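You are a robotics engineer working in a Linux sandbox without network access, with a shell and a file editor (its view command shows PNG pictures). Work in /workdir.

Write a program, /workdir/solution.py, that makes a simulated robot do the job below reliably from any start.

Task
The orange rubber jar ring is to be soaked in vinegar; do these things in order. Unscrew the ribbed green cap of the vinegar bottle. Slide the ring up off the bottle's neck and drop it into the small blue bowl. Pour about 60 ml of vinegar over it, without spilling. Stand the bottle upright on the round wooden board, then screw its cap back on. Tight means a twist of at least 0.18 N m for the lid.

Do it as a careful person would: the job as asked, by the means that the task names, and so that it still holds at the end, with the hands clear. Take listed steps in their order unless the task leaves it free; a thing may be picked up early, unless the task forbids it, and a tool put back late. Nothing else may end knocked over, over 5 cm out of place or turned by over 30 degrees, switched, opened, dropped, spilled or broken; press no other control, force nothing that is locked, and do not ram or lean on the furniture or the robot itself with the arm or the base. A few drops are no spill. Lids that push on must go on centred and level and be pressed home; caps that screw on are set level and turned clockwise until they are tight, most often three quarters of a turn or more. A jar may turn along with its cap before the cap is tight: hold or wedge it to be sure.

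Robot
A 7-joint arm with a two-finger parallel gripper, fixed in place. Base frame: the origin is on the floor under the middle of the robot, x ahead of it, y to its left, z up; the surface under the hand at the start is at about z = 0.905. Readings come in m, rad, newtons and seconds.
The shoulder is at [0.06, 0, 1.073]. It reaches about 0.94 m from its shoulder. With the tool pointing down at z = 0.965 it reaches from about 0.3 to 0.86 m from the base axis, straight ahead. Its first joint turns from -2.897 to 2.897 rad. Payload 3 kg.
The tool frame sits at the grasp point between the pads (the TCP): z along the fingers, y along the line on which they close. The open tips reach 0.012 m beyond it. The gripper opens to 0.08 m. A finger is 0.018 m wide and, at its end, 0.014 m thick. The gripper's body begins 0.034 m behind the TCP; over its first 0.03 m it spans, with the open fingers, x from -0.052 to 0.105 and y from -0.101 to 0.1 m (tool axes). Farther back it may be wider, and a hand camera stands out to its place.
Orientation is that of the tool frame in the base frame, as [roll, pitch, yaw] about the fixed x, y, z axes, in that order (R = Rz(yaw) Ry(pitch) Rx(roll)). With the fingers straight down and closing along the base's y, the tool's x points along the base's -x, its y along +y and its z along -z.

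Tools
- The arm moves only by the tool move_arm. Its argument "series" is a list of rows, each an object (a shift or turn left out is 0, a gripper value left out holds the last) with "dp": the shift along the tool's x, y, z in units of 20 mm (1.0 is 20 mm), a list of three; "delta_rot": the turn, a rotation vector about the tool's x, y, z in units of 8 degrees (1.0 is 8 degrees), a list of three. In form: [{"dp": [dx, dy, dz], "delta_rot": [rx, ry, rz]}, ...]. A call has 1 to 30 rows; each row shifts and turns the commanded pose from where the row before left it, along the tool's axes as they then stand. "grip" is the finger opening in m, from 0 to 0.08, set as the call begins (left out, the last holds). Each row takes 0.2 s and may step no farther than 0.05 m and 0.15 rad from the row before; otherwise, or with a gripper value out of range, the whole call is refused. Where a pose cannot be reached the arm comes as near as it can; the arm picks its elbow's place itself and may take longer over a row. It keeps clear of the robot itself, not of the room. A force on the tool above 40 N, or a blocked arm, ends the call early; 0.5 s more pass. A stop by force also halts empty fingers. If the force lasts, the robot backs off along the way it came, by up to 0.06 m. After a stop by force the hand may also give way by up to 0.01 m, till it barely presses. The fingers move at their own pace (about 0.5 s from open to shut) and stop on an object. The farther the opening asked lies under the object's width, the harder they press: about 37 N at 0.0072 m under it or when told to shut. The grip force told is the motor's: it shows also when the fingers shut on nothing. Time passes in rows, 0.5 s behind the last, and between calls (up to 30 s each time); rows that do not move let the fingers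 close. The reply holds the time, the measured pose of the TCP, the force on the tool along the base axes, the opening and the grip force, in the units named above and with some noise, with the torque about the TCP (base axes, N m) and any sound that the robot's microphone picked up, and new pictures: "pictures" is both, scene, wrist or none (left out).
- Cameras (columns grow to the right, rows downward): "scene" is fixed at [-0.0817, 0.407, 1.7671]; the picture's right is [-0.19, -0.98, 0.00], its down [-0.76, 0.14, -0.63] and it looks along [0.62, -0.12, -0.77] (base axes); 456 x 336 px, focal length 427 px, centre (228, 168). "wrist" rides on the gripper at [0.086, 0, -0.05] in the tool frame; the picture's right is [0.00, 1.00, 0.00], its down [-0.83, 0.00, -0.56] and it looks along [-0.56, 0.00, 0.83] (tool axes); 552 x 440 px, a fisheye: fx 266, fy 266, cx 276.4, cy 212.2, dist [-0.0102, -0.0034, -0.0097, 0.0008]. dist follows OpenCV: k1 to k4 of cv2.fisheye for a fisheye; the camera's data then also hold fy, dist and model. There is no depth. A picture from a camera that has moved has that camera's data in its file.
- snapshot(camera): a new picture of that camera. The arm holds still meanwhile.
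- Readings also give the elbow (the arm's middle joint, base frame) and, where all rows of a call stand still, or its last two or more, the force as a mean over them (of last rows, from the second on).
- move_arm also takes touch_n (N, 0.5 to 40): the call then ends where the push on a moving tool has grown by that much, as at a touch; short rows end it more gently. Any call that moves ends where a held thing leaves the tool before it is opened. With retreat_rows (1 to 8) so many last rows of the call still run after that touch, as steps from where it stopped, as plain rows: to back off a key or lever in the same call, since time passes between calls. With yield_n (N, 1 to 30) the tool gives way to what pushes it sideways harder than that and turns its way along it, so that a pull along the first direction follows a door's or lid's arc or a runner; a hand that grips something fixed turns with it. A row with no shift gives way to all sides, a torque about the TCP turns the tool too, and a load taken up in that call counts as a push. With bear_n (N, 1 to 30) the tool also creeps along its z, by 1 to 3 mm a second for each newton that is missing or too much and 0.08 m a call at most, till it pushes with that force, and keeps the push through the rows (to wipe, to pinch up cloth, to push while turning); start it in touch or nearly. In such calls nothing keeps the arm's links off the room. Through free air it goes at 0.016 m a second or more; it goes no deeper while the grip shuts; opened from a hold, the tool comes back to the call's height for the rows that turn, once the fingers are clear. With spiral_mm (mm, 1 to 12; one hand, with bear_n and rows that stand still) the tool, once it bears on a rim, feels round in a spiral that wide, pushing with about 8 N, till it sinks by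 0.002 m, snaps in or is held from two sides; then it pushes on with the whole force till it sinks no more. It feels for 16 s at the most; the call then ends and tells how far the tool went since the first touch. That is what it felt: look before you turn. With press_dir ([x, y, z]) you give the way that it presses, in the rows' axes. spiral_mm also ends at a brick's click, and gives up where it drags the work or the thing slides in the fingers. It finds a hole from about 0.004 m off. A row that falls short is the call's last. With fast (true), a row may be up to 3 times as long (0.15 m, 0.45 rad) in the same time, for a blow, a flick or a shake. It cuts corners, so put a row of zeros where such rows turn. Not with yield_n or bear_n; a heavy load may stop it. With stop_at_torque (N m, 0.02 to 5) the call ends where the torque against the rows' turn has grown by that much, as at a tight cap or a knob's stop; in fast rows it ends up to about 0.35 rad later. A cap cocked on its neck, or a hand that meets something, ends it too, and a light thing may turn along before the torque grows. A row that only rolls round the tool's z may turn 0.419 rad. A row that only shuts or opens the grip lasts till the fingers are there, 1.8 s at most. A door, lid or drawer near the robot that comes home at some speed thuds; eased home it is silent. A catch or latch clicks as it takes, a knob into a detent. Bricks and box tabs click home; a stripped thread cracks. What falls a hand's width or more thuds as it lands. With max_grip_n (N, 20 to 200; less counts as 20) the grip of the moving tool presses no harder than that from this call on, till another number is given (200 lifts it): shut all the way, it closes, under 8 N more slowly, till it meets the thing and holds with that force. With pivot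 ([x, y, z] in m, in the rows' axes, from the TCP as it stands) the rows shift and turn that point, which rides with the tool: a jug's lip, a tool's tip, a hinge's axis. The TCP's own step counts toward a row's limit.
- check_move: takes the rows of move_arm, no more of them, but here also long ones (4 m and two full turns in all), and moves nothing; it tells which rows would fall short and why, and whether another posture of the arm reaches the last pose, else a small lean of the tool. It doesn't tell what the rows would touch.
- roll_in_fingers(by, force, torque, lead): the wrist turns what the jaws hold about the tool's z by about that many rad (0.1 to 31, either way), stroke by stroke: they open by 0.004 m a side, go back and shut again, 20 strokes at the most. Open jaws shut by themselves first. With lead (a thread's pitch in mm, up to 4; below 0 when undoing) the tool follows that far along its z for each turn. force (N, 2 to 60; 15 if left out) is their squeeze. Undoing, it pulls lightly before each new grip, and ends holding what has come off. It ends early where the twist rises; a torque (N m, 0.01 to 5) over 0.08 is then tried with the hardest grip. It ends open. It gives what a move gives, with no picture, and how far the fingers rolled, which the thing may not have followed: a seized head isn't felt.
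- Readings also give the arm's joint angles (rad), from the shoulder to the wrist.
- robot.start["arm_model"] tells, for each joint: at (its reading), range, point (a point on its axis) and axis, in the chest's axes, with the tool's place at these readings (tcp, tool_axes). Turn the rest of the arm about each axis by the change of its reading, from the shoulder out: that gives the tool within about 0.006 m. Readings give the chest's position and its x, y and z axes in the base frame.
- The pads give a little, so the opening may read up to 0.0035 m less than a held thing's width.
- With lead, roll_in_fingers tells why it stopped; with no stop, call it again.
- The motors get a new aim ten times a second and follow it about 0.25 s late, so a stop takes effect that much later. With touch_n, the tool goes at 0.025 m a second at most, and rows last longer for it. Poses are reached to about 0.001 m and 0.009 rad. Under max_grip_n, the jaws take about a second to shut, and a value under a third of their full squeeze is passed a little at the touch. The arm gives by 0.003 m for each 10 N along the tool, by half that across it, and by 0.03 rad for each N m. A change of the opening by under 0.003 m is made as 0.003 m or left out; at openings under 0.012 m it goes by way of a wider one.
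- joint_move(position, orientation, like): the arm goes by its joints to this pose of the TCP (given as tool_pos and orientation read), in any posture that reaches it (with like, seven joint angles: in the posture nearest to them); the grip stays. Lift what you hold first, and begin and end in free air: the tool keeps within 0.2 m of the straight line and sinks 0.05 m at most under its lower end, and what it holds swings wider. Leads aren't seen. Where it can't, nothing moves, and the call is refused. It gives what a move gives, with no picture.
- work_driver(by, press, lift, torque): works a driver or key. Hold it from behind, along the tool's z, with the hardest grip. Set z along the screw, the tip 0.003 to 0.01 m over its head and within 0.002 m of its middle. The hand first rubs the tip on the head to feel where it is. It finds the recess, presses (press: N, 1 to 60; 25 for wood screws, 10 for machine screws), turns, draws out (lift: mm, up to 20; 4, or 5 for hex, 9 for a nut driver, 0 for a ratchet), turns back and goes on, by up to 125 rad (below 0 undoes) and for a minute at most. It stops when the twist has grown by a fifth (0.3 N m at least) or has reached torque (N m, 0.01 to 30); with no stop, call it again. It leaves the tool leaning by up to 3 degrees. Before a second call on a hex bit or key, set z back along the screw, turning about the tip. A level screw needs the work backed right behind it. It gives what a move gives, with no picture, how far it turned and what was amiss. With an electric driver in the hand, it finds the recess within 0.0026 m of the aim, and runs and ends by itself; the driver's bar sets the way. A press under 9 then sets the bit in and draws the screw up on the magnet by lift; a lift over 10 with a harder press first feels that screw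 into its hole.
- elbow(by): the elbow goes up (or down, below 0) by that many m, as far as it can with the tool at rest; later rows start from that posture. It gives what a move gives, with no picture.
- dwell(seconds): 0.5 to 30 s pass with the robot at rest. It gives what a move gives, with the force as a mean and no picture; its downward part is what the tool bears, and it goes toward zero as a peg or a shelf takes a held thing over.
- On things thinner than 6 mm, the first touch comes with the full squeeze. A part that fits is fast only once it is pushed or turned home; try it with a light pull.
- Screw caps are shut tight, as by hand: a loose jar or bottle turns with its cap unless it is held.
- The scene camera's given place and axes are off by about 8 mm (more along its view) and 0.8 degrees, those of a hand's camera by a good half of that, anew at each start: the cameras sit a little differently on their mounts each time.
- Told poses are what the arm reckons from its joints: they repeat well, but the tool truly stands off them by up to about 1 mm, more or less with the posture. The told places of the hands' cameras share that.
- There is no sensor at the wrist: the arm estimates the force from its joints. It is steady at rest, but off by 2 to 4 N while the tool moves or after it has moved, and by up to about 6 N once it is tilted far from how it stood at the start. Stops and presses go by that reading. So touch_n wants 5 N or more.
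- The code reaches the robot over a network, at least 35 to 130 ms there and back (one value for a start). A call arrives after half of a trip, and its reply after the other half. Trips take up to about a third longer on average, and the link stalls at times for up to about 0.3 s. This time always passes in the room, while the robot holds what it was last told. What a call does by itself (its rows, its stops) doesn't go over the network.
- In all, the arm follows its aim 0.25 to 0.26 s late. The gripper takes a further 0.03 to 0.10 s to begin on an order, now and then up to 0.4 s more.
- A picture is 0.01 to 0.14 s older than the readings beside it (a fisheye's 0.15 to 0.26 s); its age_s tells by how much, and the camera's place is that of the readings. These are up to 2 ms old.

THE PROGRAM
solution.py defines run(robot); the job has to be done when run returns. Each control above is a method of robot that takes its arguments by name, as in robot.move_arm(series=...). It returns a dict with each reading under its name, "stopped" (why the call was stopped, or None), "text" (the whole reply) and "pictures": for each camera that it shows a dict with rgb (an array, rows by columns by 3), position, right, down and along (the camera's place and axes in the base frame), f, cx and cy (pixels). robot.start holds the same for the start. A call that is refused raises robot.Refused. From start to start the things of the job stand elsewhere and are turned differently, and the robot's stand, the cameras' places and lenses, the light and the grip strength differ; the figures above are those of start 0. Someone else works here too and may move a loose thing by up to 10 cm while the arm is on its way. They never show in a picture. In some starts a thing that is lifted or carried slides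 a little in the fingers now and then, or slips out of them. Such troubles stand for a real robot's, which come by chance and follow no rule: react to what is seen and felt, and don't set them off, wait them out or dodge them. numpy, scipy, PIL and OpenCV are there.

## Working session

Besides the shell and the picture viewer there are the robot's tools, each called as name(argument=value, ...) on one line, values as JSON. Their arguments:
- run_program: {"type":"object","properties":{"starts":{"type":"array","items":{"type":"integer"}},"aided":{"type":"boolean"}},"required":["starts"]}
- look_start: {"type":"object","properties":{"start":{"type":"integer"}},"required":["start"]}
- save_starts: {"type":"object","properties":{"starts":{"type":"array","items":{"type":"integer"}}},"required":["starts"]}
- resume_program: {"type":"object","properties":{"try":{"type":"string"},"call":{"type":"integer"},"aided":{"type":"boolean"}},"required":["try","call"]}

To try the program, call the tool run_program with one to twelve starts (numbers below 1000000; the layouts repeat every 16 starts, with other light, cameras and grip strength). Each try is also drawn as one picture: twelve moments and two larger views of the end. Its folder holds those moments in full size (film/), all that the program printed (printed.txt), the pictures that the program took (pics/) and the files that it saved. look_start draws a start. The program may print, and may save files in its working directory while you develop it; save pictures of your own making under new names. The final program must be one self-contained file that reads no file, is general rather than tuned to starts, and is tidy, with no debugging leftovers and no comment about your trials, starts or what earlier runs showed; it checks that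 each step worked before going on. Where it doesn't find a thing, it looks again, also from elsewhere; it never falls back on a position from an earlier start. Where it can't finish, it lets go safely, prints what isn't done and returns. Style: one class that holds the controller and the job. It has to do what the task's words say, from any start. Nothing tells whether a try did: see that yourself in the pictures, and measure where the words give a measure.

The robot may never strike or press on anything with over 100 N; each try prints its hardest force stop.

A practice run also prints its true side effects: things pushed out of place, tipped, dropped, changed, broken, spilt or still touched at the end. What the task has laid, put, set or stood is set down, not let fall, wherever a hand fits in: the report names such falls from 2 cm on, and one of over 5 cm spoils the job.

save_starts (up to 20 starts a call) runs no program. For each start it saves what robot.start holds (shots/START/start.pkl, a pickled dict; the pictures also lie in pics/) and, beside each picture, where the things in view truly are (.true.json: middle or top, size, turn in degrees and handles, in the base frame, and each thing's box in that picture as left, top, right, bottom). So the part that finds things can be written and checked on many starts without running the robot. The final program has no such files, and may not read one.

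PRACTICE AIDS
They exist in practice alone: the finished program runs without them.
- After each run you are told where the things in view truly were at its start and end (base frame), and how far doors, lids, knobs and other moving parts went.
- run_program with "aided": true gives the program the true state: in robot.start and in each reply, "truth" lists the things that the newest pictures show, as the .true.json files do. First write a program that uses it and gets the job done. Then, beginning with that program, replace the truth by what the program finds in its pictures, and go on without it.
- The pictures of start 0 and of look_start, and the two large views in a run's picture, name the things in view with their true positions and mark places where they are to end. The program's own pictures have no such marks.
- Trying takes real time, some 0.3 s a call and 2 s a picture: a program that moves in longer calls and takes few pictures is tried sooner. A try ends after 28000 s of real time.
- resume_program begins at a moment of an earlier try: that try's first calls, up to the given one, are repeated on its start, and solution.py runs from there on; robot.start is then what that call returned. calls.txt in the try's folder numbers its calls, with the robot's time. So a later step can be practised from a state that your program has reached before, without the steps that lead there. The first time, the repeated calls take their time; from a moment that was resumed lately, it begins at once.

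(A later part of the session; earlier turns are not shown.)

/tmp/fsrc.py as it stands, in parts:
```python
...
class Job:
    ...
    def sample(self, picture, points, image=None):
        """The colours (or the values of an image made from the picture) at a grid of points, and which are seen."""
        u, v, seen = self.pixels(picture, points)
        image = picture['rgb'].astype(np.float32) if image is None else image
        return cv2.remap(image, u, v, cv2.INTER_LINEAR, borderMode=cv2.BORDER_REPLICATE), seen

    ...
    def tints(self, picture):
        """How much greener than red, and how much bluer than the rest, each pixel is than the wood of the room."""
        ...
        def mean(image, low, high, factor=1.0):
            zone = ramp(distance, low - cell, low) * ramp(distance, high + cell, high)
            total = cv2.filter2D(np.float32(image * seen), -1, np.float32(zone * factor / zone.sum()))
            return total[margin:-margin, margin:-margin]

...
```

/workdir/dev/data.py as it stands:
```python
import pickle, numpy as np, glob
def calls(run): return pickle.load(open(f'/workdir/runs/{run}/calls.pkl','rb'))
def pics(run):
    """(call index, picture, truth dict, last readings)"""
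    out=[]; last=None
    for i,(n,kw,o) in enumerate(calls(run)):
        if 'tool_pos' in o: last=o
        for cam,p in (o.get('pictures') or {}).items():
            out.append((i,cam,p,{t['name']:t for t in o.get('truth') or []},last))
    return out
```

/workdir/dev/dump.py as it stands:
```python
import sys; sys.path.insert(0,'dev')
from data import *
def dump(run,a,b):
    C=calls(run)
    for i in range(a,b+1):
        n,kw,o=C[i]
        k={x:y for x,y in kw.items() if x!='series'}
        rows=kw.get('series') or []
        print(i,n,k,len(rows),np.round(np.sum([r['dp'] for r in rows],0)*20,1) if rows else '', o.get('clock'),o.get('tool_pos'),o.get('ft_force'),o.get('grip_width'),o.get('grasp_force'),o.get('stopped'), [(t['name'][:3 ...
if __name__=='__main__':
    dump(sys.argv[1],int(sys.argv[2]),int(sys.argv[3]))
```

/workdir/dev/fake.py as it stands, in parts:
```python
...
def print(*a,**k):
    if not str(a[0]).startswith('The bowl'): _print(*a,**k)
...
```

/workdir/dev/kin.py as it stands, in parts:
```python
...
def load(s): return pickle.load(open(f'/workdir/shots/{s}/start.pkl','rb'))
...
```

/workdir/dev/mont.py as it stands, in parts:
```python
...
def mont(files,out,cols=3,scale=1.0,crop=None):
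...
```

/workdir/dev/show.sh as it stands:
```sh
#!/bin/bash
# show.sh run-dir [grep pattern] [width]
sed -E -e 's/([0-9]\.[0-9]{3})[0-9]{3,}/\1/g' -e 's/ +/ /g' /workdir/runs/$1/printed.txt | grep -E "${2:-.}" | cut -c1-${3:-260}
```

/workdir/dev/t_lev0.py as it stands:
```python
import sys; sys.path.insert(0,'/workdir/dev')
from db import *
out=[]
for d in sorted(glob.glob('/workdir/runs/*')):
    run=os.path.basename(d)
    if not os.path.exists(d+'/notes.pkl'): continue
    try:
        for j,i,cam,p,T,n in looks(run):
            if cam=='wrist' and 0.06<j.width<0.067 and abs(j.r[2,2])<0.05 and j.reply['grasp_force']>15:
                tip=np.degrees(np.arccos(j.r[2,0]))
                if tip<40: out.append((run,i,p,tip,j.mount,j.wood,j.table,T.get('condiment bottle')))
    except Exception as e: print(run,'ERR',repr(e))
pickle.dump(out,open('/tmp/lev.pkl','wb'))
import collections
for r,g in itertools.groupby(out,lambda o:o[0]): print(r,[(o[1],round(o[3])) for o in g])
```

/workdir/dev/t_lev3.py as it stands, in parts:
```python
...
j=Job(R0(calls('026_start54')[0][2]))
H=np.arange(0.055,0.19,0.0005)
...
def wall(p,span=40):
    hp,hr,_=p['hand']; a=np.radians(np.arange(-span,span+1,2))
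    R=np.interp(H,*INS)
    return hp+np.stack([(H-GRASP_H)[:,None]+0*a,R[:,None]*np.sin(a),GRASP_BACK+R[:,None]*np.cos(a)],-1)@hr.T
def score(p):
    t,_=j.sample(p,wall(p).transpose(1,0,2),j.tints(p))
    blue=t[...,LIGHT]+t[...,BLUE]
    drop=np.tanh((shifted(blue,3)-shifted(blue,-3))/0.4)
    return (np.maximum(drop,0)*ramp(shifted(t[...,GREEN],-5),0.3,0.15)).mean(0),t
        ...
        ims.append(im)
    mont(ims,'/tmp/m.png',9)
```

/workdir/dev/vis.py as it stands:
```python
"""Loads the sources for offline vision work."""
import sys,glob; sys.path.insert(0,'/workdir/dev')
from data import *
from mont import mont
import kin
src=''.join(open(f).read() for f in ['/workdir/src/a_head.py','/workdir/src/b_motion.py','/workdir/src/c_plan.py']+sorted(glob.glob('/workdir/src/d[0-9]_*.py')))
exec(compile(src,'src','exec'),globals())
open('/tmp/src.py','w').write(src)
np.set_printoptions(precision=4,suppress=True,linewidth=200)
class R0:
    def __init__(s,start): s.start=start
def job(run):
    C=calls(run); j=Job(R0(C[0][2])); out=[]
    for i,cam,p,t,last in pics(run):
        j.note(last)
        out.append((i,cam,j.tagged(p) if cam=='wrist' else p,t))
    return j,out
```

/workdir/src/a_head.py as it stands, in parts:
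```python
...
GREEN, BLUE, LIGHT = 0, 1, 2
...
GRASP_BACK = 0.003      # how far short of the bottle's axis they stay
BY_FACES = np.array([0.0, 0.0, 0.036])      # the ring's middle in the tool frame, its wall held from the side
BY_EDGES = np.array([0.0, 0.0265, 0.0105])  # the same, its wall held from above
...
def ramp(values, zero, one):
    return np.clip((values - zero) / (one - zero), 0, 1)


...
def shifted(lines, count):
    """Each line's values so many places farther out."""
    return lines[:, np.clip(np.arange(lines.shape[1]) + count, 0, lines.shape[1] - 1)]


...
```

run_program(starts=[58,65,67,71], aided=true)

```text
start 58: the program ran to its end; ended at 325 s after 258 calls; force stops 0; side effects: none; picture: runs/030_start58/film.png
truly, at the start (base frame, m): condiment bottle middle [0.584, 0.641, 1.021], turned -169.0 degrees; rubber jar seal middle [0.584, 0.641, 1.077], turned -169.0 degrees; small bowl middle [0.303, 0.512, 0.938], turned -8.0 degrees; round cheese board middle [0.679, 0.341, 0.912], turned 56.0 degrees
truly, at the end (base frame, m): condiment bottle middle [0.582, 0.638, 1.021], turned -152.0 degrees; rubber jar seal middle [0.583, 0.639, 1.078], turned -151.0 degrees; small bowl middle [0.303, 0.512, 0.938], turned -8.0 degrees; round cheese board middle [0.679, 0.341, 0.912], turned 56.0 degrees; lid middle [0.451, 0.292, 0.914], turned 108.0 degrees; garden magazine middle [0.468, 1.0, 0.912], turned -43.0 degrees; garden magazine middle [0.481, 1.004, 0.907], turned -47.0 degrees
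let_go [ 0.85  0.59  0.28  1.52 -1.77  1.01  0.45] | p [0.5441 0.6332 1.0876] F [-3.7, 3.6, 2.7] w 0.0 32.8 con[0.582, 0.638, 1.021] y-152 t0 lid[0.451, 0.292, 0.914] y108 t0 rub[0.583, 0.638, 1.086] y-152 t12
[252] 319.3s >> recover [ 0.85  0.59  0.28  1.52 -1.77  1.01  0.45] | p [0.5441 0.6332 1.0876] F [-3.7, 3.6, 2.7] w 0.0 32.8 con[0.582, 0.638, 1.021] y-152 t0 lid[0.451, 0.292, 0.914] y108 t0 rub[0.583, 0.638, 1.086] y-152 t12
Not done: slide the ring off the neck and drop it into the bowl; pour 60 ml of vinegar over the ring; stand the bottle on the board; screw the cap back on.
cpu 13

start 65: the program ran to its end; ended at 378 s after 254 calls; force stops 0; side effects: none; picture: runs/030_start65/film.png
truly, at the start (base frame, m): condiment bottle middle [0.547, 0.392, 1.021], turned 179.0 degrees; rubber jar seal middle [0.547, 0.392, 1.077], turned 179.0 degrees; small bowl middle [0.264, 0.406, 0.938], turned -17.0 degrees; round cheese board middle [0.586, 0.095, 0.912], turned 130.0 degrees; lid middle [0.547, 0.392, 1.132], turned 179.0 degrees
truly, at the end (base frame, m): condiment bottle middle [0.588, 0.094, 1.035], turned 55.0 degrees; small bowl middle [0.264, 0.406, 0.938], turned -17.0 degrees; round cheese board middle [0.587, 0.096, 0.912], turned 129.0 degrees; lid middle [0.588, 0.094, 1.146], turned 48.0 degrees
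[-0.3486  0.1802] | p [0.5864 0.0949 1.1524] F [-1.6, -2.1, 32.9] w 0.0308 43.8 con[0.587, 0.095, 1.035] y89 t0 lid[0.587, 0.095, 1.146] y82 t0
[248] 372.5s twist 300.0 rise -3.2 0.371 [ 0.4514 -0.5198] | p [0.5872 0.0942 1.1523] F [-1.2, -5.0, 33.2] w 0.0308 44.2 con[0.588, 0.094, 1.035] y56 t0 lid[0.588, 0.094, 1.146] y48 t0
[253] 377.1s tight True -1.2 -3.2 | p [0.5871 0.0952 1.2177] F [-0.3, -1.2, -1.6] w 0.0794 0.1 con[0.588, 0.094, 1.035] y55 t0 lid[0.588, 0.094, 1.146] y48 t0
   [254] spot bottle w n1 reach 0.015 score 1.59 err [ 1.2 -0.4] [0.5892 0.0936 0.9208]
The job is done.
cpu 14

start 67: the program ran to its end; ended at 545 s after 406 calls; force stops 0; side effects: none; picture: runs/030_start67/film.png
truly, at the start (base frame, m): condiment bottle middle [0.547, 0.622, 1.021], turned 172.0 degrees; rubber jar seal middle [0.547, 0.622, 1.077], turned 172.0 degrees; small bowl middle [0.397, 0.52, 0.938], turned -109.0 degrees; round cheese board middle [0.751, 0.421, 0.912], turned 7.0 degrees; lid middle [0.547, 0.622, 1.132], turned 172.0 degrees
truly, at the end (base frame, m): condiment bottle middle [0.747, 0.421, 1.035], turned -16.0 degrees; small bowl middle [0.397, 0.52, 0.938], turned -109.0 degrees; round cheese board middle [0.751, 0.422, 0.912], turned 6.0 degrees; lid middle [0.747, 0.421, 1.146], turned -62.0 degrees; lilac bunch middle [1.047, 0.194, 1.231], turned -135.0 degrees; tall vase middle [1.068, 0.205, 1.055], turned -135.0 degrees
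 t0 lid[0.749, 0.421, 1.146] y-35 t0
   sight bottle [0.1 0.7]
   sight bottle [0.7 0.4]
   sight bottle [0.9 1. ]
   aimed bottle [0.6 0.9]
[400] 538.7s twist 320.0 rise -0.4 0.405 [-0.7921 -0.2069] | p [0.7478 0.4217 1.1586] F [-0.4, -3.2, 31.3] w 0.0307 36.9 con[0.747, 0.421, 1.035] y-15 t0 lid[0.747, 0.421, 1.146] y-62 t0
[405] 543.8s tight True -0.2 -0.4 | p [0.7199 0.4017 1.2203] F [-0.7, -1.2, 2.3] w 0.0801 0.1 con[0.747, 0.421, 1.035] y-16 t0 lid[0.747, 0.421, 1.146] y-62 t0
   [406] spot bottle w n1 reach 0.015 score 1.60 err [-0.1 -0.1] [0.7469 0.4209 0.9212]
The job is done.
cpu 15

start 71: the program ran to its end; ended at 431 s after 284 calls; force stops 0; side effects: none; picture: runs/030_start71/film.png
truly, at the start (base frame, m): condiment bottle middle [0.622, 0.069, 1.021], turned 131.0 degrees; rubber jar seal middle [0.622, 0.069, 1.077], turned 131.0 degrees; small bowl middle [0.699, 0.221, 0.938], turned 53.0 degrees; round cheese board middle [0.733, -0.294, 0.912], turned -7.0 degrees; lilac bunch middle [0.476, -0.552, 1.231], turned 135.0 degrees; lid middle [0.622, 0.069, 1.132], turned 131.0 degrees
truly, at the end (base frame, m): condiment bottle middle [0.733, -0.288, 1.035], turned -47.0 degrees; rubber jar seal middle [0.691, 0.229, 0.92], turned -115.0 degrees; small bowl middle [0.699, 0.221, 0.938], turned 53.0 degrees; round cheese board middle [0.733, -0.294, 0.912], turned -8.0 degrees; lid middle [0.733, -0.288, 1.146], turned 23.0 degrees; lilac bunch middle [0.476, -0.552, 1.231], turned 135.0 degrees
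.732, -0.29, 1.146] y56 t0
   sight bottle [ 1.  -1.1]
   sight bottle [2.3 0.1]
   sight bottle [2.2 1.8]
   aimed bottle [0.9 0.7]
[278] 424.1s twist 325.0 rise -2.3 0.506 [0.4636 0.5478] | p [ 0.7334 -0.2878  1.1537] F [-1.1, -0.7, 29.4] w 0.0306 44.8 con[0.733, -0.288, 1.035] y-46 t0 lid[0.733, -0.288, 1.146] y23 t0
[283] 430.1s tight True -0.7 -2.3 | p [ 0.7164 -0.2888  1.2175] F [-1.3, -0.2, -0.4] w 0.0799 0.0 con[0.733, -0.288, 1.035] y-47 t0 lid[0.733, -0.288, 1.146] y23 t0
   [284] spot bottle w n1 reach 0.015 score 1.50 err [4.8 1.7] [ 0.7378 -0.2863  0.9196]
The job is done.
cpu 14
```

```bash
cd /workdir; for r in 58 65 67 71; do echo == $r; dev/show.sh 030_start$r 'measured|level|Trouble|MOVED|ring on|holds' 120; done; dev/show.sh 030_start58 . 250 | awk '/fetch_ring/{f=1} f' | head -30
```

```text
== 58
[142] 176.3s ring on the neck 0.563 | p [0.5284 0.6319 1.2218] F [-1.9, 3.2, 1.6] w 0.026 0.2 con[0.582, 0.638, 1.021] y
 [152] move_arm stopped in row 2: the held thing left the tool; the commanded pose is now the measured one
Trouble: the ring left the fingers.
[163] 203.2s ring on the neck 0.494 | p [0.5257 0.6316 1.2224] F [-2.0, 3.8, 1.8] w 0.026 0.1 con[0.582, 0.638, 1.021] y
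Trouble: the fingers missed the ring.
[183] 228.9s ring on the neck 0.487 | p [0.5249 0.6316 1.2216] F [-1.8, 4.0, -0.1] w 0.0255 0.1 con[0.582, 0.638, 1.021]
Trouble: the fingers missed the ring.
[203] 254.7s ring on the neck 0.431 | p [0.5259 0.632 1.2216] F [-2.4, 3.3, 3.0] w 0.026 0.1 con[0.582, 0.638, 1.021] y-
Trouble: the fingers missed the ring.
[223] 280.8s ring on the neck 0.496 | p [0.5247 0.6314 1.2218] F [-0.4, 3.2, 0.5] w 0.026 0.1 con[0.582, 0.638, 1.021] y
Trouble: the fingers missed the ring.
[243] 306.6s ring on the neck 0.496 | p [0.5247 0.6318 1.2224] F [-1.3, 4.9, 1.5] w 0.0258 0.0 con[0.582, 0.638, 1.021] 
Trouble: the fingers missed the ring.
== 65
[102] 145.7s ring on the neck 0.604 | p [0.5574 0.3396 1.2228] F [-1.8, -0.4, -1.9] w 0.0255 0.0 con[0.547, 0.393, 1.021
[142] 203.9s level 121.5 0.922 | p [0.4332 0.3535 1.1061] F [-1.0, 0.7, -9.0] w 0.0655 44.0 con[0.432, 0.358, 1.105] y-1
[142] 203.9s measured 80.345 table 81.545 poured 0.0 tint 0.0 edge None | p [0.4332 0.3535 1.1061] F [-1.0, 0.7, -9.0] w
[153] 226.1s level 115.0 0.664 | p [0.4336 0.3527 1.1071] F [-1.6, -0.1, -10.3] w 0.0655 43.9 con[0.432, 0.357, 1.106] y
[153] 226.1s measured 82.781 table 82.378 poured 18.891 tint 13.005 edge None | p [0.4336 0.3527 1.1071] F [-1.6, -0.1, 
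[164] 248.9s level 104.0 0.835 | p [0.4332 0.3526 1.1068] F [-0.9, 0.3, -7.5] w 0.0655 43.7 con[0.432, 0.357, 1.106] y-1
[164] 248.9s measured 84.614 table 83.787 poured 50.859 tint 50.111 edge 51.425 | p [0.4332 0.3526 1.1068] F [-0.9, 0.3,
[175] 270.8s level 102.0 0.715 | p [0.4339 0.3526 1.1063] F [-2.1, 0.4, -8.8] w 0.0655 44.3 con[0.432, 0.356, 1.105] y-1
[175] 270.8s measured 84.786 table 84.044 poured 56.672 tint 58.647 edge 58.725 | p [0.4339 0.3526 1.1063] F [-2.1, 0.4,
The bowl holds about 57 ml.
== 67
[170] 223.1s ring on the neck 0.605 | p [0.5505 0.5728 1.223 ] F [-1.4, -2.9, 2.9] w 0.0263 0.1 con[0.545, 0.627, 1.021]
[211] 284.4s level 158.0 0.899 | p [0.5672 0.4805 1.1067] F [-1.0, -2.6, -6.2] w 0.0653 37.2 con[0.566, 0.483, 1.106] y-
[211] 284.4s measured 74.76 table 75.96 poured 0.0 tint 0.0 edge None | p [0.5672 0.4805 1.1067] F [-1.0, -2.6, -6.2] w 
[222] 306.5s level 143.0 0.879 | p [0.5662 0.4813 1.107 ] F [-0.7, -1.9, -6.7] w 0.0653 37.4 con[0.565, 0.484, 1.106] y-
[222] 306.5s measured 78.713 table 78.59 poured 30.5 tint 23.39 edge 27.929 | p [0.5662 0.4813 1.107 ] F [-0.7, -1.9, -6
[233] 329.9s level 136.5 0.869 | p [0.5671 0.4802 1.1078] F [-1.6, -3.2, -6.9] w 0.0653 37.1 con[0.566, 0.483, 1.107] y-
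[233] 329.9s measured 80.202 table 79.581 poured 47.025 tint 45.795 edge 45.165 | p [0.5671 0.4802 1.1078] F [-1.6, -3.2
[244] 353.1s level 129.0 0.82 | p [0.5668 0.4807 1.1074] F [-0.1, -2.5, -5.0] w 0.0653 37.1 con[0.566, 0.483, 1.106] y-1
[244] 353.1s measured 80.718 table 80.584 poured 68.119 tint 56.977 edge 55.747 | p [0.5668 0.4807 1.1074] F [-0.1, -2.5
The bowl holds about 68 ml.
== 71
[84] 129.8s ring on the neck 0.497 | p [0.6169 0.0155 1.2216] F [-4.2, -1.6, -0.5] w 0.0255 0.0 con[0.625, 0.068, 1.021]
[127] 198.8s level 136.5 0.935 | p [0.548 0.1365 1.1051] F [-3.2, 0.5, -11.6] w 0.0646 44.6 con[0.551, 0.135, 1.106] y15
[127] 198.8s measured 78.381 table 79.581 poured 0.0 tint 0.0 edge None | p [0.548 0.1365 1.1051] F [-3.2, 0.5, -11.6] w
[138] 221.3s level 129.5 0.979 | p [0.5485 0.1369 1.1059] F [-3.0, -1.6, -13.3] w 0.0646 45.0 con[0.551, 0.136, 1.106] y
[138] 221.3s measured 80.89 table 80.52 poured 19.641 tint 10.558 edge None | p [0.5485 0.1369 1.1059] F [-3.0, -1.6, -1
[149] 244.3s level 117.5 0.886 | p [0.5482 0.1369 1.1053] F [-3.3, -0.2, -12.2] w 0.0646 44.8 con[0.551, 0.136, 1.106] y
[149] 244.3s measured 82.723 table 82.058 poured 54.516 tint 51.767 edge 48.12 | p [0.5482 0.1369 1.1053] F [-3.3, -0.2,
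[160] 267.5s level 114.5 0.851 | p [0.5484 0.1369 1.106 ] F [-4.5, -1.4, -10.4] w 0.0646 44.3 con[0.551, 0.136, 1.107] y
[160] 267.5s measured 82.823 table 82.442 poured 63.234 tint 62.032 edge 58.93 | p [0.5484 0.1369 1.106 ] F [-4.5, -1.4,
The bowl holds about 63 ml.
[139] 172.1s >> fetch_ring [ 0.25 0.04 0.72 2.32 -0.89 1.17 -0.86] | p [0.4229 0.3208 0.9874] F [-0.6, 2.9, 0.9] w 0.08 0.1 con[0.582, 0.638, 1.021] y-152 t0 lid[0.451, 0.292, 0.914] y108 t0 rub[0.582, 0.638, 1.078] y-152 t0
 [142] spot bottle w n1 reach 0.015 score 1.60 err [-1.2 -0.7] [0.5808 0.6373 0.906 ]
[142] 176.3s ring on the neck 0.563 | p [0.5284 0.6319 1.2218] F [-1.9, 3.2, 1.6] w 0.026 0.2 con[0.582, 0.638, 1.021] y-152 t0 rub[0.582, 0.638, 1.078] y-152 t0
 [145] spot bottle w n1 reach 0.015 score 1.30 err [-2.2 -1.2] [0.5798 0.6368 0.906 ]
 [152] move_arm stopped in row 2: the held thing left the tool; the commanded pose is now the measured one
[152] 189.9s !!RAISED fetch_ring RuntimeError('the ring left the fingers') | p [0.5448 0.6332 1.1066] F [-1.4, 3.3, 0.3] w 0.0 33.0 con[0.582, 0.638, 1.021] y-152 t0 lid[0.451, 0.292, 0.914] y108 t0 rub[0.583, 0.638, 1.079] y-150 t11
Trouble: the ring left the fingers.
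[152] 189.9s >> recover [ 0.75 0.58 0.41 1.51 -1.79 1.06 0.41] | p [0.5448 0.6332 1.1066] F [-1.4, 3.3, 0.3] w 0.0 33.0 con[0.582, 0.638, 1.021] y-152 t0 lid[0.451, 0.292, 0.914] y108 t0 rub[0.583, 0.638, 1.079] y-150 t11
[158] 196.1s >> ring_in_bowl [ 0.77 0.44 0.45 1.61 -1.7 1.11 0.36] | p [0.4923 0.6272 1.16 ] F [-0.9, 3.2, 0.1] w 0.08 0.1 con[0.582, 0.638, 1.021] y-152 t0 lid[0.451, 0.292, 0.914] y108 t0 rub[0.583, 0.638, 1.079] y-150 t11
 [160] spot bowl w n1 reach 0.015 score 1.86 err [-0.8 -0.6] [0.3022 0.5114 0.906 ]
 [160] spot ring w n1 reach 0.025 score 0.29 err [-294.8 -139.6] [0.2882 0.4984 0.916 ]
[160] 199.1s >> fetch_ring [ 1.2 0.03 0.21 1.97 -0.82 1.34 0.38] | p [0.2794 0.5154 1.1318] F [-4.4, 3.9, 1.2] w 0.08 0.2 con[0.582, 0.638, 1.021] y-152 t0 lid[0.451, 0.292, 0.914] y108 t0 rub[0.583, 0.638, 1.079] y-150 t11
 [163] spot bottle w n1 reach 0.015 score 1.63 err [-1.2 -0.2] [0.5808 0.6378 0.906 ]
[163] 203.2s ring on the neck 0.494 | p [0.5257 0.6316 1.2224] F [-2.0, 3.8, 1.8] w 0.026 0.1 con[0.582, 0.638, 1.021] y-152 t0 rub[0.583, 0.638, 1.079] y-150 t11
 [166] spot bottle w n1 reach 0.015 score 1.34 err [-2.8 -0.9] [0.5792 0.6371 0.906 ]
[172] 215.9s !!RAISED fetch_ring RuntimeError('the fingers missed the ring') | p [0.5446 0.6335 1.0869] F [-3.1, 3.6, 2.0] w 0.0 33.8 con[0.582, 0.638, 1.021] y-152 t0 lid[0.451, 0.292, 0.914] y108 t0 rub[0.584, 0.638, 1.079] y-151 t11
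Trouble: the fingers missed the ring.
[172] 215.9s >> recover [ 0.85 0.59 0.28 1.52 -1.77 1.02 0.46] | p [0.5446 0.6335 1.0869] F [-3.1, 3.6, 2.0] w 0.0 33.8 con[0.582, 0.638, 1.021] y-152 t0 lid[0.451, 0.292, 0.914] y108 t0 rub[0.584, 0.638, 1.079] y-151 t11
[178] 221.7s >> ring_in_bowl [ 0.88 0.44 0.32 1.62 -1.69 1.08 0.41] | p [0.4919 0.6282 1.1405] F [-1.1, 2.6, 1.8] w 0.08 0.0 con[0.582, 0.638, 1.021] y-152 t0 lid[0.451, 0.292, 0.914] y108 t0 rub[0.583, 0.638, 1.079] y-151 t11
 [180] spot bowl w n1 reach 0.015 score 1.86 err [-0.9 -0.4] [0.3021 0.5116 0.906 ]
 [180] spot ring w n1 reach 0.025 score 0.27 err [-302.1 -130.3] [0.2809 0.5077 0.916 ]
[180] 224.8s >> fetch_ring [ 1.23 0.04 0.18 1.96 -0.81 1.34 0.38] | p [0.2777 0.5181 1.1318] F [-2.2, 4.0, 1.2] w 0.08 0.1 con[0.582, 0.638, 1.021] y-152 t0 lid[0.451, 0.292, 0.914] y108 t0 rub[0.583, 0.638, 1.079] y-151 t11
 [183] spot bottle w n1 reach 0.015 score 1.64 err [-1.1 -0.2] [0.5809 0.6378 0.906 ]
[183] 228.9s ring on the neck 0.487 | p [0.5249 0.6316 1.2216] F [-1.8, 4.0, -0.1] w 0.0255 0.1 con[0.582, 0.638, 1.021] y-152 t0 rub[0.583, 0.638, 1.079] y-151 t11
 [186] spot bottle w n1 reach 0.015 score 1.30 err [-2.5 -0.7] [0.5795 0.6373 0.906 ]
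[192] 241.5s !!RAISED fetch_ring RuntimeError('the fingers missed the ring') | p [0.5446 0.6332 1.0874] F [-1.8, 2.4, 1.9] w 0.0 33.2 con[0.582, 0.638, 1.021] y-152 t0 lid[0.451, 0.292, 0.914] y108 t0 rub[0.584, 0.639, 1.079] y-151 t12
Trouble: the fingers missed the ring.
[192] 241.5s >> recover [ 0.84 0.59 0.28 1.52 -1.77 1.02 0.46] | p [0.5446 0.6332 1.0874] F [-1.8, 2.4, 1.9] w 0.0 33.2 con[0.582, 0.638, 1.021] y-152 t0 lid[0.451, 0.292, 0.914] y108 t0 rub[0.584, 0.639, 1.079] y-151 t12
[198] 247.5s >> ring_in_bowl [ 0.87 0.44 0.32 1.63 -1.69 1.07 0.41] | p [0.4913 0.6276 1.1402] F [-3.3, 3.3, 2.0] w 0.08 0.1 con[0.582, 0.638, 1.021] y-152 t0 lid[0.451, 0.292, 0.914] y108 t0 rub[0.584, 0.638, 1.079] y-151 t12
 [200] spot bowl w n1 reach 0.015 score 1.87 err [-0.6 -0.4] [0.3024 0.5116 0.906 ]
```

```bash
cd /workdir; cat > dev/t_pinch.py <<'EOF'
import sys; sys.path.insert(0,'/workdir/dev')
from db import *
for run in sys.argv[1:]:
    C=calls(run); T={}; w=0; print(run)
    N=pickle.load(open(f'/workdir/runs/{run}/notes.pkl','rb')); print('  table',round(N[-1]['table'],4))
    for i,(name,kw,o) in enumerate(C):
        old=dict(T)
        for t in o.get('truth') or []: T[t['name']]=t
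        if kw.get('grip')==0 and 0.02<w<0.03:
            p=np.array(o['tool_pos']); r=Rotation.from_euler('xyz',o['orientation']).as_matrix()
            print('  ',i,'before',((old['rubber jar seal']['centre']-p)@r*1000).round(1),old['rubber jar seal']['tilt'],'after',((T['rubber jar seal']['centre']-p)@r*1000).round(1),T['rubber jar seal']['tilt'],'w',o['grip_width'],'bottle',old['condiment bottle']['centre'],old['condiment bottle']['tilt'],'next',((([t for t in C[i+1][2].get('truth') or [] if t['name']=='rubber jar seal'] or [T['rubber jar seal']])[0]['centre']-np.array(C[i+1][2]['tool_pos']))@r*1000).round(1),C[i+1][2]['grip_width'])
        w=o.get('grip_width',w)
EOF
python3 dev/t_pinch.py 030_start58 030_start65 030_start67 030_start71; for r in 58 65 67 71; do dev/show.sh 030_start$r . 150 | awk '/>> fetch_ring/{f=1} />> take_bottle|>> recover/{f=0} f' | grep -E 'spot' ; echo; done; python3 dev/dump.py 030_start58 146 152 | cut -c1-330; ls runs/030_start58/pics | tail -32 | head -12
```

```text
030_start58
  table 0.906
   151 before [-1.  -0.3 38.1] 0 after [-0.9 -1.5 38.8] 11 w 0.0016 bottle [0.582, 0.638, 1.021] 0 next [-1.  17.3 44.1] 0.0
   172 before [-0.6 -1.6 39.4] 11 after [-0.5 -1.8 40.4] 11 w 0.0 bottle [0.582, 0.638, 1.021] 0 next [-0.6 -1.6 39.4] 0.0
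   192 before [-0.8 -1.2 39.6] 11 after [-1.7 -1.5 40.6] 12 w 0.0 bottle [0.582, 0.638, 1.021] 0 next [-1.7 -1.5 40.6] 0.0
   212 before [ 0.  -2.1 40.7] 12 after [-0.1 -1.9 39.7] 11 w 0.0 bottle [0.582, 0.638, 1.021] 0 next [-0.1 -1.9 39.7] 0.0
   232 before [-0.2 -1.7 39.9] 11 after [-0.2 -1.7 39.9] 11 w 0.0 bottle [0.582, 0.638, 1.021] 0 next [-0.3 -1.6 39.8] 0.0
   252 before [-0.8 -1.3 40.1] 11 after [-0.8 -8.1 38.4] 12 w 0.0 bottle [0.582, 0.638, 1.021] 0 next [-1.9 -2.3 39.7] 0.0
030_start65
  table 0.9068
   111 before [ 0.3 -0.2 38. ] 0 after [ 0.2  1.  38.8] 12 w 0.0019 bottle [0.547, 0.393, 1.021] 0 next [-0.   0.9 39.7] 0.0019
030_start67
  table 0.9072
   179 before [-0.2 -1.6 37. ] 0 after [-0.3 -0.4 37.7] 13 w 0.0021 bottle [0.545, 0.627, 1.021] 0 next [-1.2 -0.3 37.8] 0.0021
030_start71
  table 0.9056
   93 before [ 1.3 -0.1 34.7] 0 after [ 1.5  1.1 35.4] 11 w 0.002 bottle [0.625, 0.068, 1.021] 0 next [ 0.6  0.  35.9] 0.002
 [142] spot bottle w n1 reach 0.015 score 1.60 err [-1.2 -0.7] [0.5808 0.6373 0.906 ]
 [145] spot bottle w n1 reach 0.015 score 1.30 err [-2.2 -1.2] [0.5798 0.6368 0.906 ]
 [163] spot bottle w n1 reach 0.015 score 1.63 err [-1.2 -0.2] [0.5808 0.6378 0.906 ]
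 [166] spot bottle w n1 reach 0.015 score 1.34 err [-2.8 -0.9] [0.5792 0.6371 0.906 ]
 [183] spot bottle w n1 reach 0.015 score 1.64 err [-1.1 -0.2] [0.5809 0.6378 0.906 ]
 [186] spot bottle w n1 reach 0.015 score 1.30 err [-2.5 -0.7] [0.5795 0.6373 0.906 ]
 [203] spot bottle w n1 reach 0.015 score 1.66 err [-1.2 0.1] [0.5808 0.6381 0.906 ]
 [206] spot bottle w n1 reach 0.015 score 1.46 err [-2.7 -1.2] [0.5793 0.6368 0.906 ]
 [223] spot bottle w n1 reach 0.015 score 1.55 err [-1.6 -0.1] [0.5804 0.6379 0.906 ]
 [226] spot bottle w n1 reach 0.015 score 1.30 err [-2.8 -0.7] [0.5792 0.6373 0.906 ]
 [243] spot bottle w n1 reach 0.015 score 1.61 err [-1.1 0.2] [0.5809 0.6382 0.906 ]
 [246] spot bottle w n1 reach 0.015 score 1.46 err [-2.7 -1.3] [0.5793 0.6367 0.906 ]

 [102] spot bottle w n1 reach 0.015 score 1.67 err [ 0.5 -1.5] [0.5475 0.3915 0.9068]
 [105] spot bottle w n1 reach 0.015 score 1.49 err [ 0.1 -1.6] [0.5471 0.3914 0.9068]
 [114] spot bowl w n1 reach 0.015 score 1.85 err [ 1.5 -0.5] [0.2655 0.4055 0.9068]
 [116] spot bowl w n1 reach 0.015 score 1.56 err [ 1.8 -0.5] [0.2658 0.4055 0.9068]
 [122] spot bowl w n1 reach 0.015 score 1.84 err [ 1.4 -0.5] [0.2654 0.4055 0.9068]
 [122] spot ring w n1 reach 0.025 score 2.07 err [0.6 0.6] [0.2746 0.4006 0.9168]

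 [170] spot bottle w n1 reach 0.015 score 1.66 err [ 0.5 -0.8] [0.5455 0.6262 0.9072]
 [173] spot bottle w n1 reach 0.015 score 1.40 err [ 0.1 -1.3] [0.5451 0.6257 0.9072]
 [183] spot bowl w n1 reach 0.015 score 1.86 err [0.1 0.1] [0.3971 0.5201 0.9072]
 [185] spot bowl w n1 reach 0.015 score 1.41 err [ 0.5 -0.1] [0.3975 0.5199 0.9072]
 [191] spot bowl w n1 reach 0.015 score 1.85 err [-0.1 -0. ] [0.3969 0.52 0.9072]
 [191] spot ring w n1 reach 0.025 score 2.13 err [0.4 0.9] [0.4044 0.5119 0.9172]

 [84] spot bottle w n1 reach 0.015 score 1.55 err [1.3 1.2] [0.6263 0.0692 0.9056]
 [87] spot bottle w n1 reach 0.015 score 1.43 err [1.6 1.3] [0.6266 0.0693 0.9056]
 [99] spot bowl w n1 reach 0.015 score 1.87 err [-0.5 0.7] [0.6985 0.2217 0.9056]
 [101] spot bowl w n1 reach 0.015 score 1.65 err [-0.3 0.8] [0.6987 0.2218 0.9056]
 [107] spot bowl w n1 reach 0.015 score 1.87 err [-0.5 0.7] [0.6985 0.2217 0.9056]
 [107] spot ring w n1 reach 0.025 score 2.18 err [0.5 2.3] [0.6915 0.2313 0.9156]

146 move_arm {} 1 [ 0.4  0.2 -1. ] 181.8 [0.5255, 0.6312, 1.162] [-1.1, 3.2, 3.1] 0.026 0.0 None [('con', [0.582, 0.638, 1.021], 0), ('rub', [0.582, 0.638, 1.078], 0), ('lid', [0.451, 0.292, 0.914], 0)]
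147 move_arm {'touch_n': 8} 14 [-0.  67.9 16.9] 185.3 [0.5252, 0.6317, 1.0911] [-0.5, 3.0, 1.1] 0.026 0.1 None [('con', [0.582, 0.638, 1.021], 0), ('rub', [0.582, 0.638, 1.078], 0), ('lid', [0.451, 0.292, 0.914], 0)]
148 move_arm {} 1 [0. 0. 0.] 186.0 [0.5251, 0.6317, 1.0913] [-0.6, 3.1, 1.1] 0.026 0.0 None [('con', [0.582, 0.638, 1.021], 0), ('rub', [0.582, 0.638, 1.078], 0), ('lid', [0.451, 0.292, 0.914], 0)]
149 move_arm {} 1 [ 0.4 -0.9  0.4] 186.8 [0.5257, 0.6307, 1.0913] [-0.3, 3.7, 1.1] 0.026 0.2 None [('con', [0.582, 0.638, 1.021], 0), ('rub', [0.582, 0.638, 1.078], 0), ('lid', [0.451, 0.292, 0.914], 0)]
150 move_arm {} 4 [ 0.  0. 20.] 188.1 [0.5454, 0.6333, 1.0871] [-1.9, 3.3, 0.4] 0.026 0.2 None [('con', [0.582, 0.638, 1.021], 0), ('rub', [0.582, 0.638, 1.078], 0), ('lid', [0.451, 0.292, 0.914], 0)]
151 move_arm {'grip': 0.0} 1 [0. 0. 0.] 189.1 [0.5453, 0.6333, 1.0871] [-1.9, 3.2, 0.3] 0.0016 42.8 None [('con', [0.582, 0.638, 1.021], 0), ('rub', [0.583, 0.638, 1.079], 11), ('lid', [0.451, 0.292, 0.914], 0)]
152 move_arm {} 9 [  0.  -97.  -24.2] 189.9 [0.5448, 0.6332, 1.1066] [-1.4, 3.3, 0.3] 0.0 33.0 stopped in row 2: the held thing left the tool; the commanded pose is now the measured one [('con', [0.582, 0.638, 1.021], 0), ('rub', [0.583, 0.638, 1.079], 11), ('lid', [0.451, 0.292, 0.914], 0)]
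172_wrist.json
172_wrist.png
189_wrist.json
189_wrist.png
192_wrist.json
192_wrist.png
196_wrist.json
196_wrist.png
211_wrist.json
211_wrist.png
214_wrist.json
214_wrist.png
```

```bash
cd /workdir; sed -i 's/^BY_FACES = np.array(\[0.0, 0.0, 0.036\])/BY_FACES = np.array([0.0, 0.0, 0.034])/' src/a_head.py; python3 dev/t_lev0.py | tail -3; cat > dev/t_lev5.py <<'EOF'
from t_lev3 import *
ims=[]
for run,i,p,tip,j.mount,j.wood,*_ in D:
    if run[:3]<sys.argv[1]: continue
    s,t=score(p); k=s.argmax()
    c,_=j.sample(p,wall(p)); im=np.hstack([255*(c[...,::-1]/255)**0.7,np.repeat(255.*(np.arange(30)<s[:,None]*30)[...,None],3,2)])
    im=cv2.resize(im[60:230][::-1].clip(0,255).astype(np.uint8),None,fx=2.1,fy=4)
    for h in np.arange(0.09,0.17,0.01): cv2.putText(im,'%.0f'%(h*1000),(0,int((H[229]-h)/0.0005*4)+5),0,0.35,(0,255,255),1)
    cv2.putText(im,'%s %d'%(run[-2:],i),(40,12),0,0.4,(0,0,255),1); ims.append(im)
mont(ims,'/tmp/m.png',12)
EOF
cd dev; python3 t_lev5.py 030
```

```text
030_start65 [(140, 30), (142, 0), (151, 30), (153, 0), (162, 30), (164, 0), (173, 30), (175, 0), (178, 30)]
030_start67 [(209, 30), (211, 0), (220, 30), (222, 0), (231, 30), (233, 0), (242, 30), (244, 0), (247, 30)]
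030_start71 [(125, 30), (127, 0), (136, 30), (138, 0), (147, 30), (149, 0), (158, 30), (160, 0), (163, 30)]
```

View /tmp/m.png

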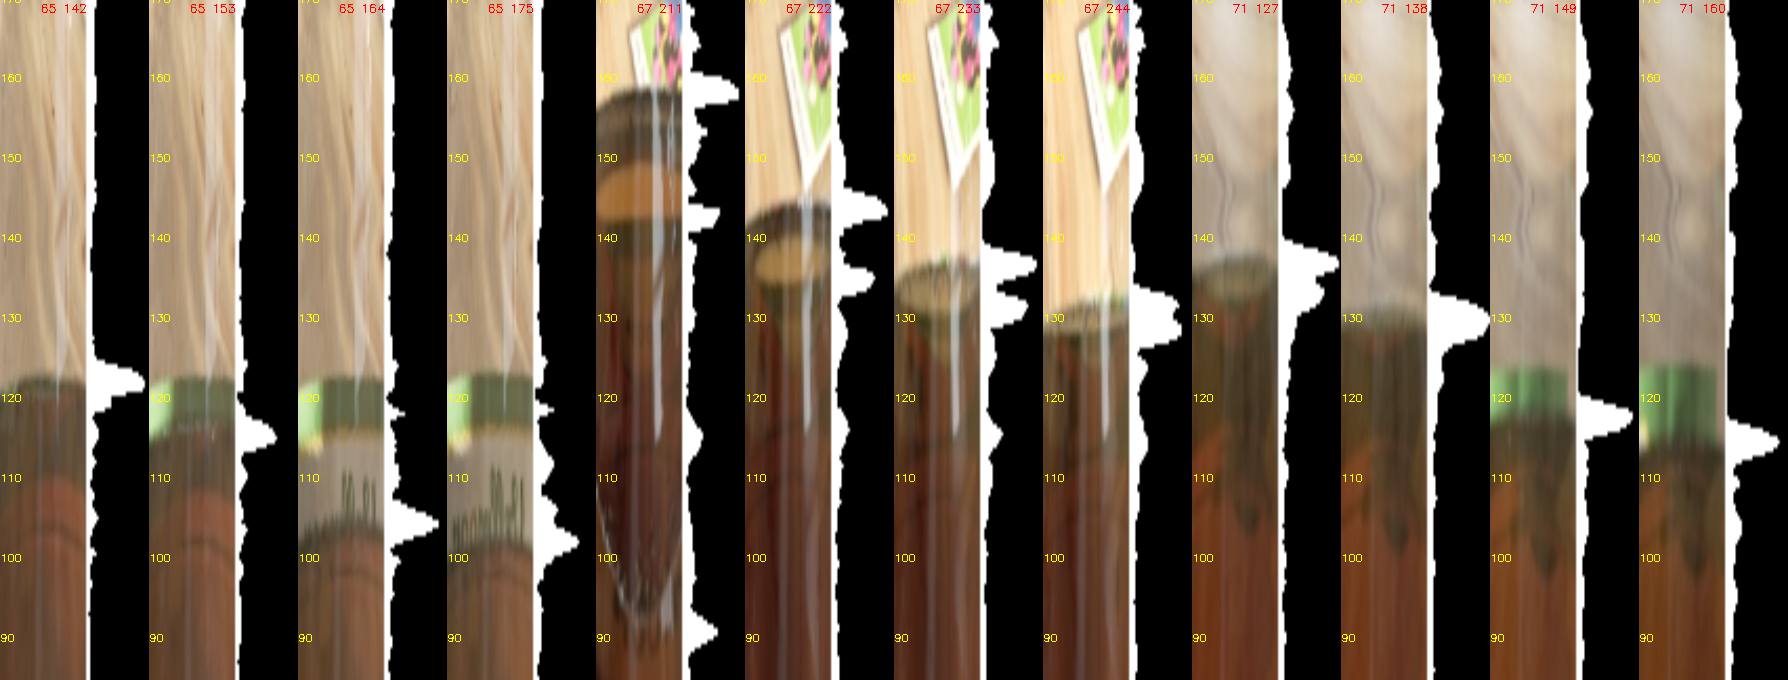

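View /workdir/runs/030_start71/film.png

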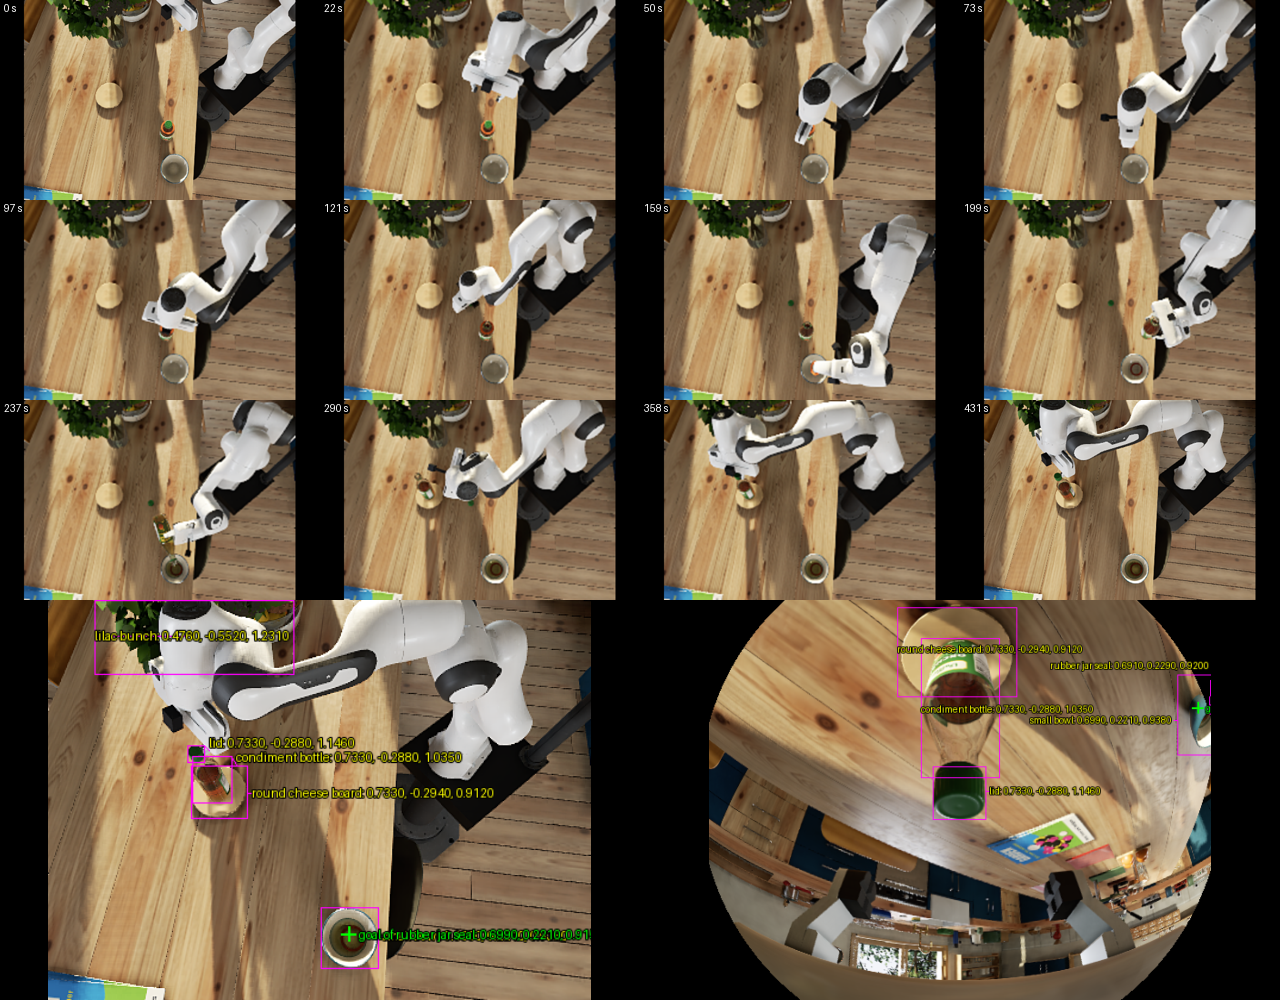

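```bash
cd /workdir; cat > dev/t_lev6.py <<'EOF'
from t_lev3 import *
def score2(p,lo,span):
    t,_=j.sample(p,wall(p,span).transpose(1,0,2),j.tints(p)); a=np.arange(-span,span+1,2); t=t[abs(a)>=lo]
    blue=t[...,LIGHT]+t[...,BLUE]
    drop=np.tanh(np.maximum(shifted(blue,3)-shifted(blue,-3),0)/0.4)
    dark=np.mean([ramp(shifted(blue,-k),-0.2,-0.6) for k in range(3,30,3)],0)
    return (drop*dark*ramp(shifted(t[...,GREEN],-5),0.3,0.15)).mean(0)
for run,i,p,tip,j.mount,j.wood,*_ in D:
    if len(sys.argv)>1 and run[:3]<sys.argv[1]: continue
    out=[]
    for lo,span in((0,40),(0,60),(24,60),(30,50)):
        s=score2(p,lo,span); k=s.argmax(); w=np.maximum(s-0.6*s[k],0)*(abs(H-H[k])<0.003); rival=np.where(abs(H-H[k])>0.0045,s,0)
        out.append('%.1f %.2f/%.2f@%3.0f'%(w@H/w.sum()*1000,s[k],rival.max(),H[rival.argmax()]*1000))
    print(run[-2:],'%3d'%i,' | '.join(out))
EOF
cd dev; python3 t_lev6.py
```

```text
34  92 167.0 0.59/0.40@138 | 166.7 0.62/0.28@138 | 166.1 0.65/0.25@158 | 165.9 0.65/0.26@162
34  94 167.5 0.74/0.23@159 | 167.2 0.76/0.30@159 | 166.7 0.80/0.36@159 | 166.9 0.91/0.37@159
38 102 138.5 0.96/0.72@130 | 138.0 0.94/0.52@130 | 137.4 0.95/0.35@131 | 137.7 0.96/0.39@133
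38 104 138.5 0.92/0.72@130 | 138.0 0.92/0.56@130 | 137.4 0.94/0.35@131 | 137.7 0.96/0.30@128
39  92 143.2 0.96/0.55@170 | 142.7 0.88/0.41@170 | 142.0 0.89/0.28@133 | 142.0 0.88/0.37@133
39  94 143.7 0.99/0.59@168 | 143.2 0.95/0.48@169 | 142.7 0.95/0.33@168 | 142.7 0.95/0.38@133
46  88 112.9 0.79/0.20@109 | 113.0 0.80/0.17@109 | 113.1 0.82/0.20@108 | 113.2 0.85/0.26@108
46  90 113.4 0.82/0.22@100 | 113.5 0.78/0.21@100 | 113.7 0.76/0.21@ 99 | 113.7 0.78/0.32@ 99
38   2 138.8 0.96/0.55@130 | 138.5 0.93/0.45@130 | 138.1 0.93/0.34@130 | 138.3 0.94/0.34@130
38  26 138.5 0.96/0.52@130 | 138.3 0.92/0.44@131 | 137.9 0.92/0.36@131 | 138.0 0.94/0.36@131
38  50 130.7 0.79/0.64@127 | 129.9 0.83/0.44@126 | 129.5 0.92/0.27@126 | 129.6 0.92/0.31@121
38  74 124.9 0.89/0.29@116 | 124.6 0.91/0.26@116 | 124.3 0.97/0.22@118 | 124.5 0.96/0.27@120
38  98 115.6 0.56/0.26@112 | 116.0 0.60/0.22@112 | 116.4 0.64/0.29@121 | 116.7 0.62/0.31@122
38 122 110.6 0.75/0.24@100 | 110.4 0.72/0.21@100 | 110.3 0.65/0.29@121 | 110.5 0.64/0.35@121
38 146 103.6 0.94/0.28@ 98 | 103.3 0.91/0.23@ 98 | 103.0 0.92/0.21@ 97 | 103.1 0.94/0.21@122
38 170 86.9 0.73/0.44@ 93 | 86.6 0.69/0.41@ 93 | 86.3 0.73/0.42@ 92 | 86.3 0.81/0.45@ 92
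38 194 67.7 0.56/0.38@ 93 | 66.9 0.58/0.36@ 93 | 66.4 0.68/0.38@ 92 | 66.7 0.71/0.40@ 93
65 142 122.0 0.89/0.18@105 | 121.5 0.80/0.21@115 | 120.9 0.81/0.24@115 | 120.8 0.91/0.28@116
65 153 115.2 0.65/0.20@104 | 115.0 0.60/0.18@104 | 115.1 0.58/0.18@103 | 115.1 0.65/0.21@103
65 164 104.2 0.79/0.23@100 | 103.9 0.63/0.23@100 | 103.2 0.62/0.21@ 96 | 103.1 0.75/0.21@ 96
65 175 102.0 0.69/0.30@107 | 101.5 0.61/0.22@106 | 100.8 0.63/0.19@113 | 100.7 0.74/0.16@ 96
67 211 158.1 0.80/0.59@143 | 158.0 0.74/0.49@143 | 157.4 0.70/0.47@153 | 157.2 0.74/0.55@144
67 222 143.6 0.81/0.65@135 | 143.4 0.72/0.57@135 | 142.9 0.71/0.49@135 | 142.8 0.79/0.41@135
67 233 131.1 0.73/0.71@136 | 135.9 0.66/0.64@132 | 134.3 0.73/0.41@130 | 134.5 0.87/0.37@131
67 244 129.0 0.79/0.29@114 | 129.1 0.79/0.24@114 | 129.0 0.85/0.21@118 | 129.1 0.93/0.24@118
71 127 136.4 0.87/0.64@132 | 135.4 0.79/0.47@132 | 135.0 0.86/0.24@129 | 135.4 0.94/0.26@129
71 138 129.4 0.97/0.24@123 | 129.0 0.95/0.25@123 | 128.9 0.95/0.28@123 | 129.0 0.96/0.24@124
71 149 117.5 0.89/0.20@104 | 116.9 0.81/0.23@111 | 116.6 0.87/0.29@111 | 116.8 0.94/0.37@111
71 160 114.4 0.85/0.26@104 | 113.8 0.78/0.30@110 | 113.3 0.90/0.29@109 | 113.5 0.96/0.34@103
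```

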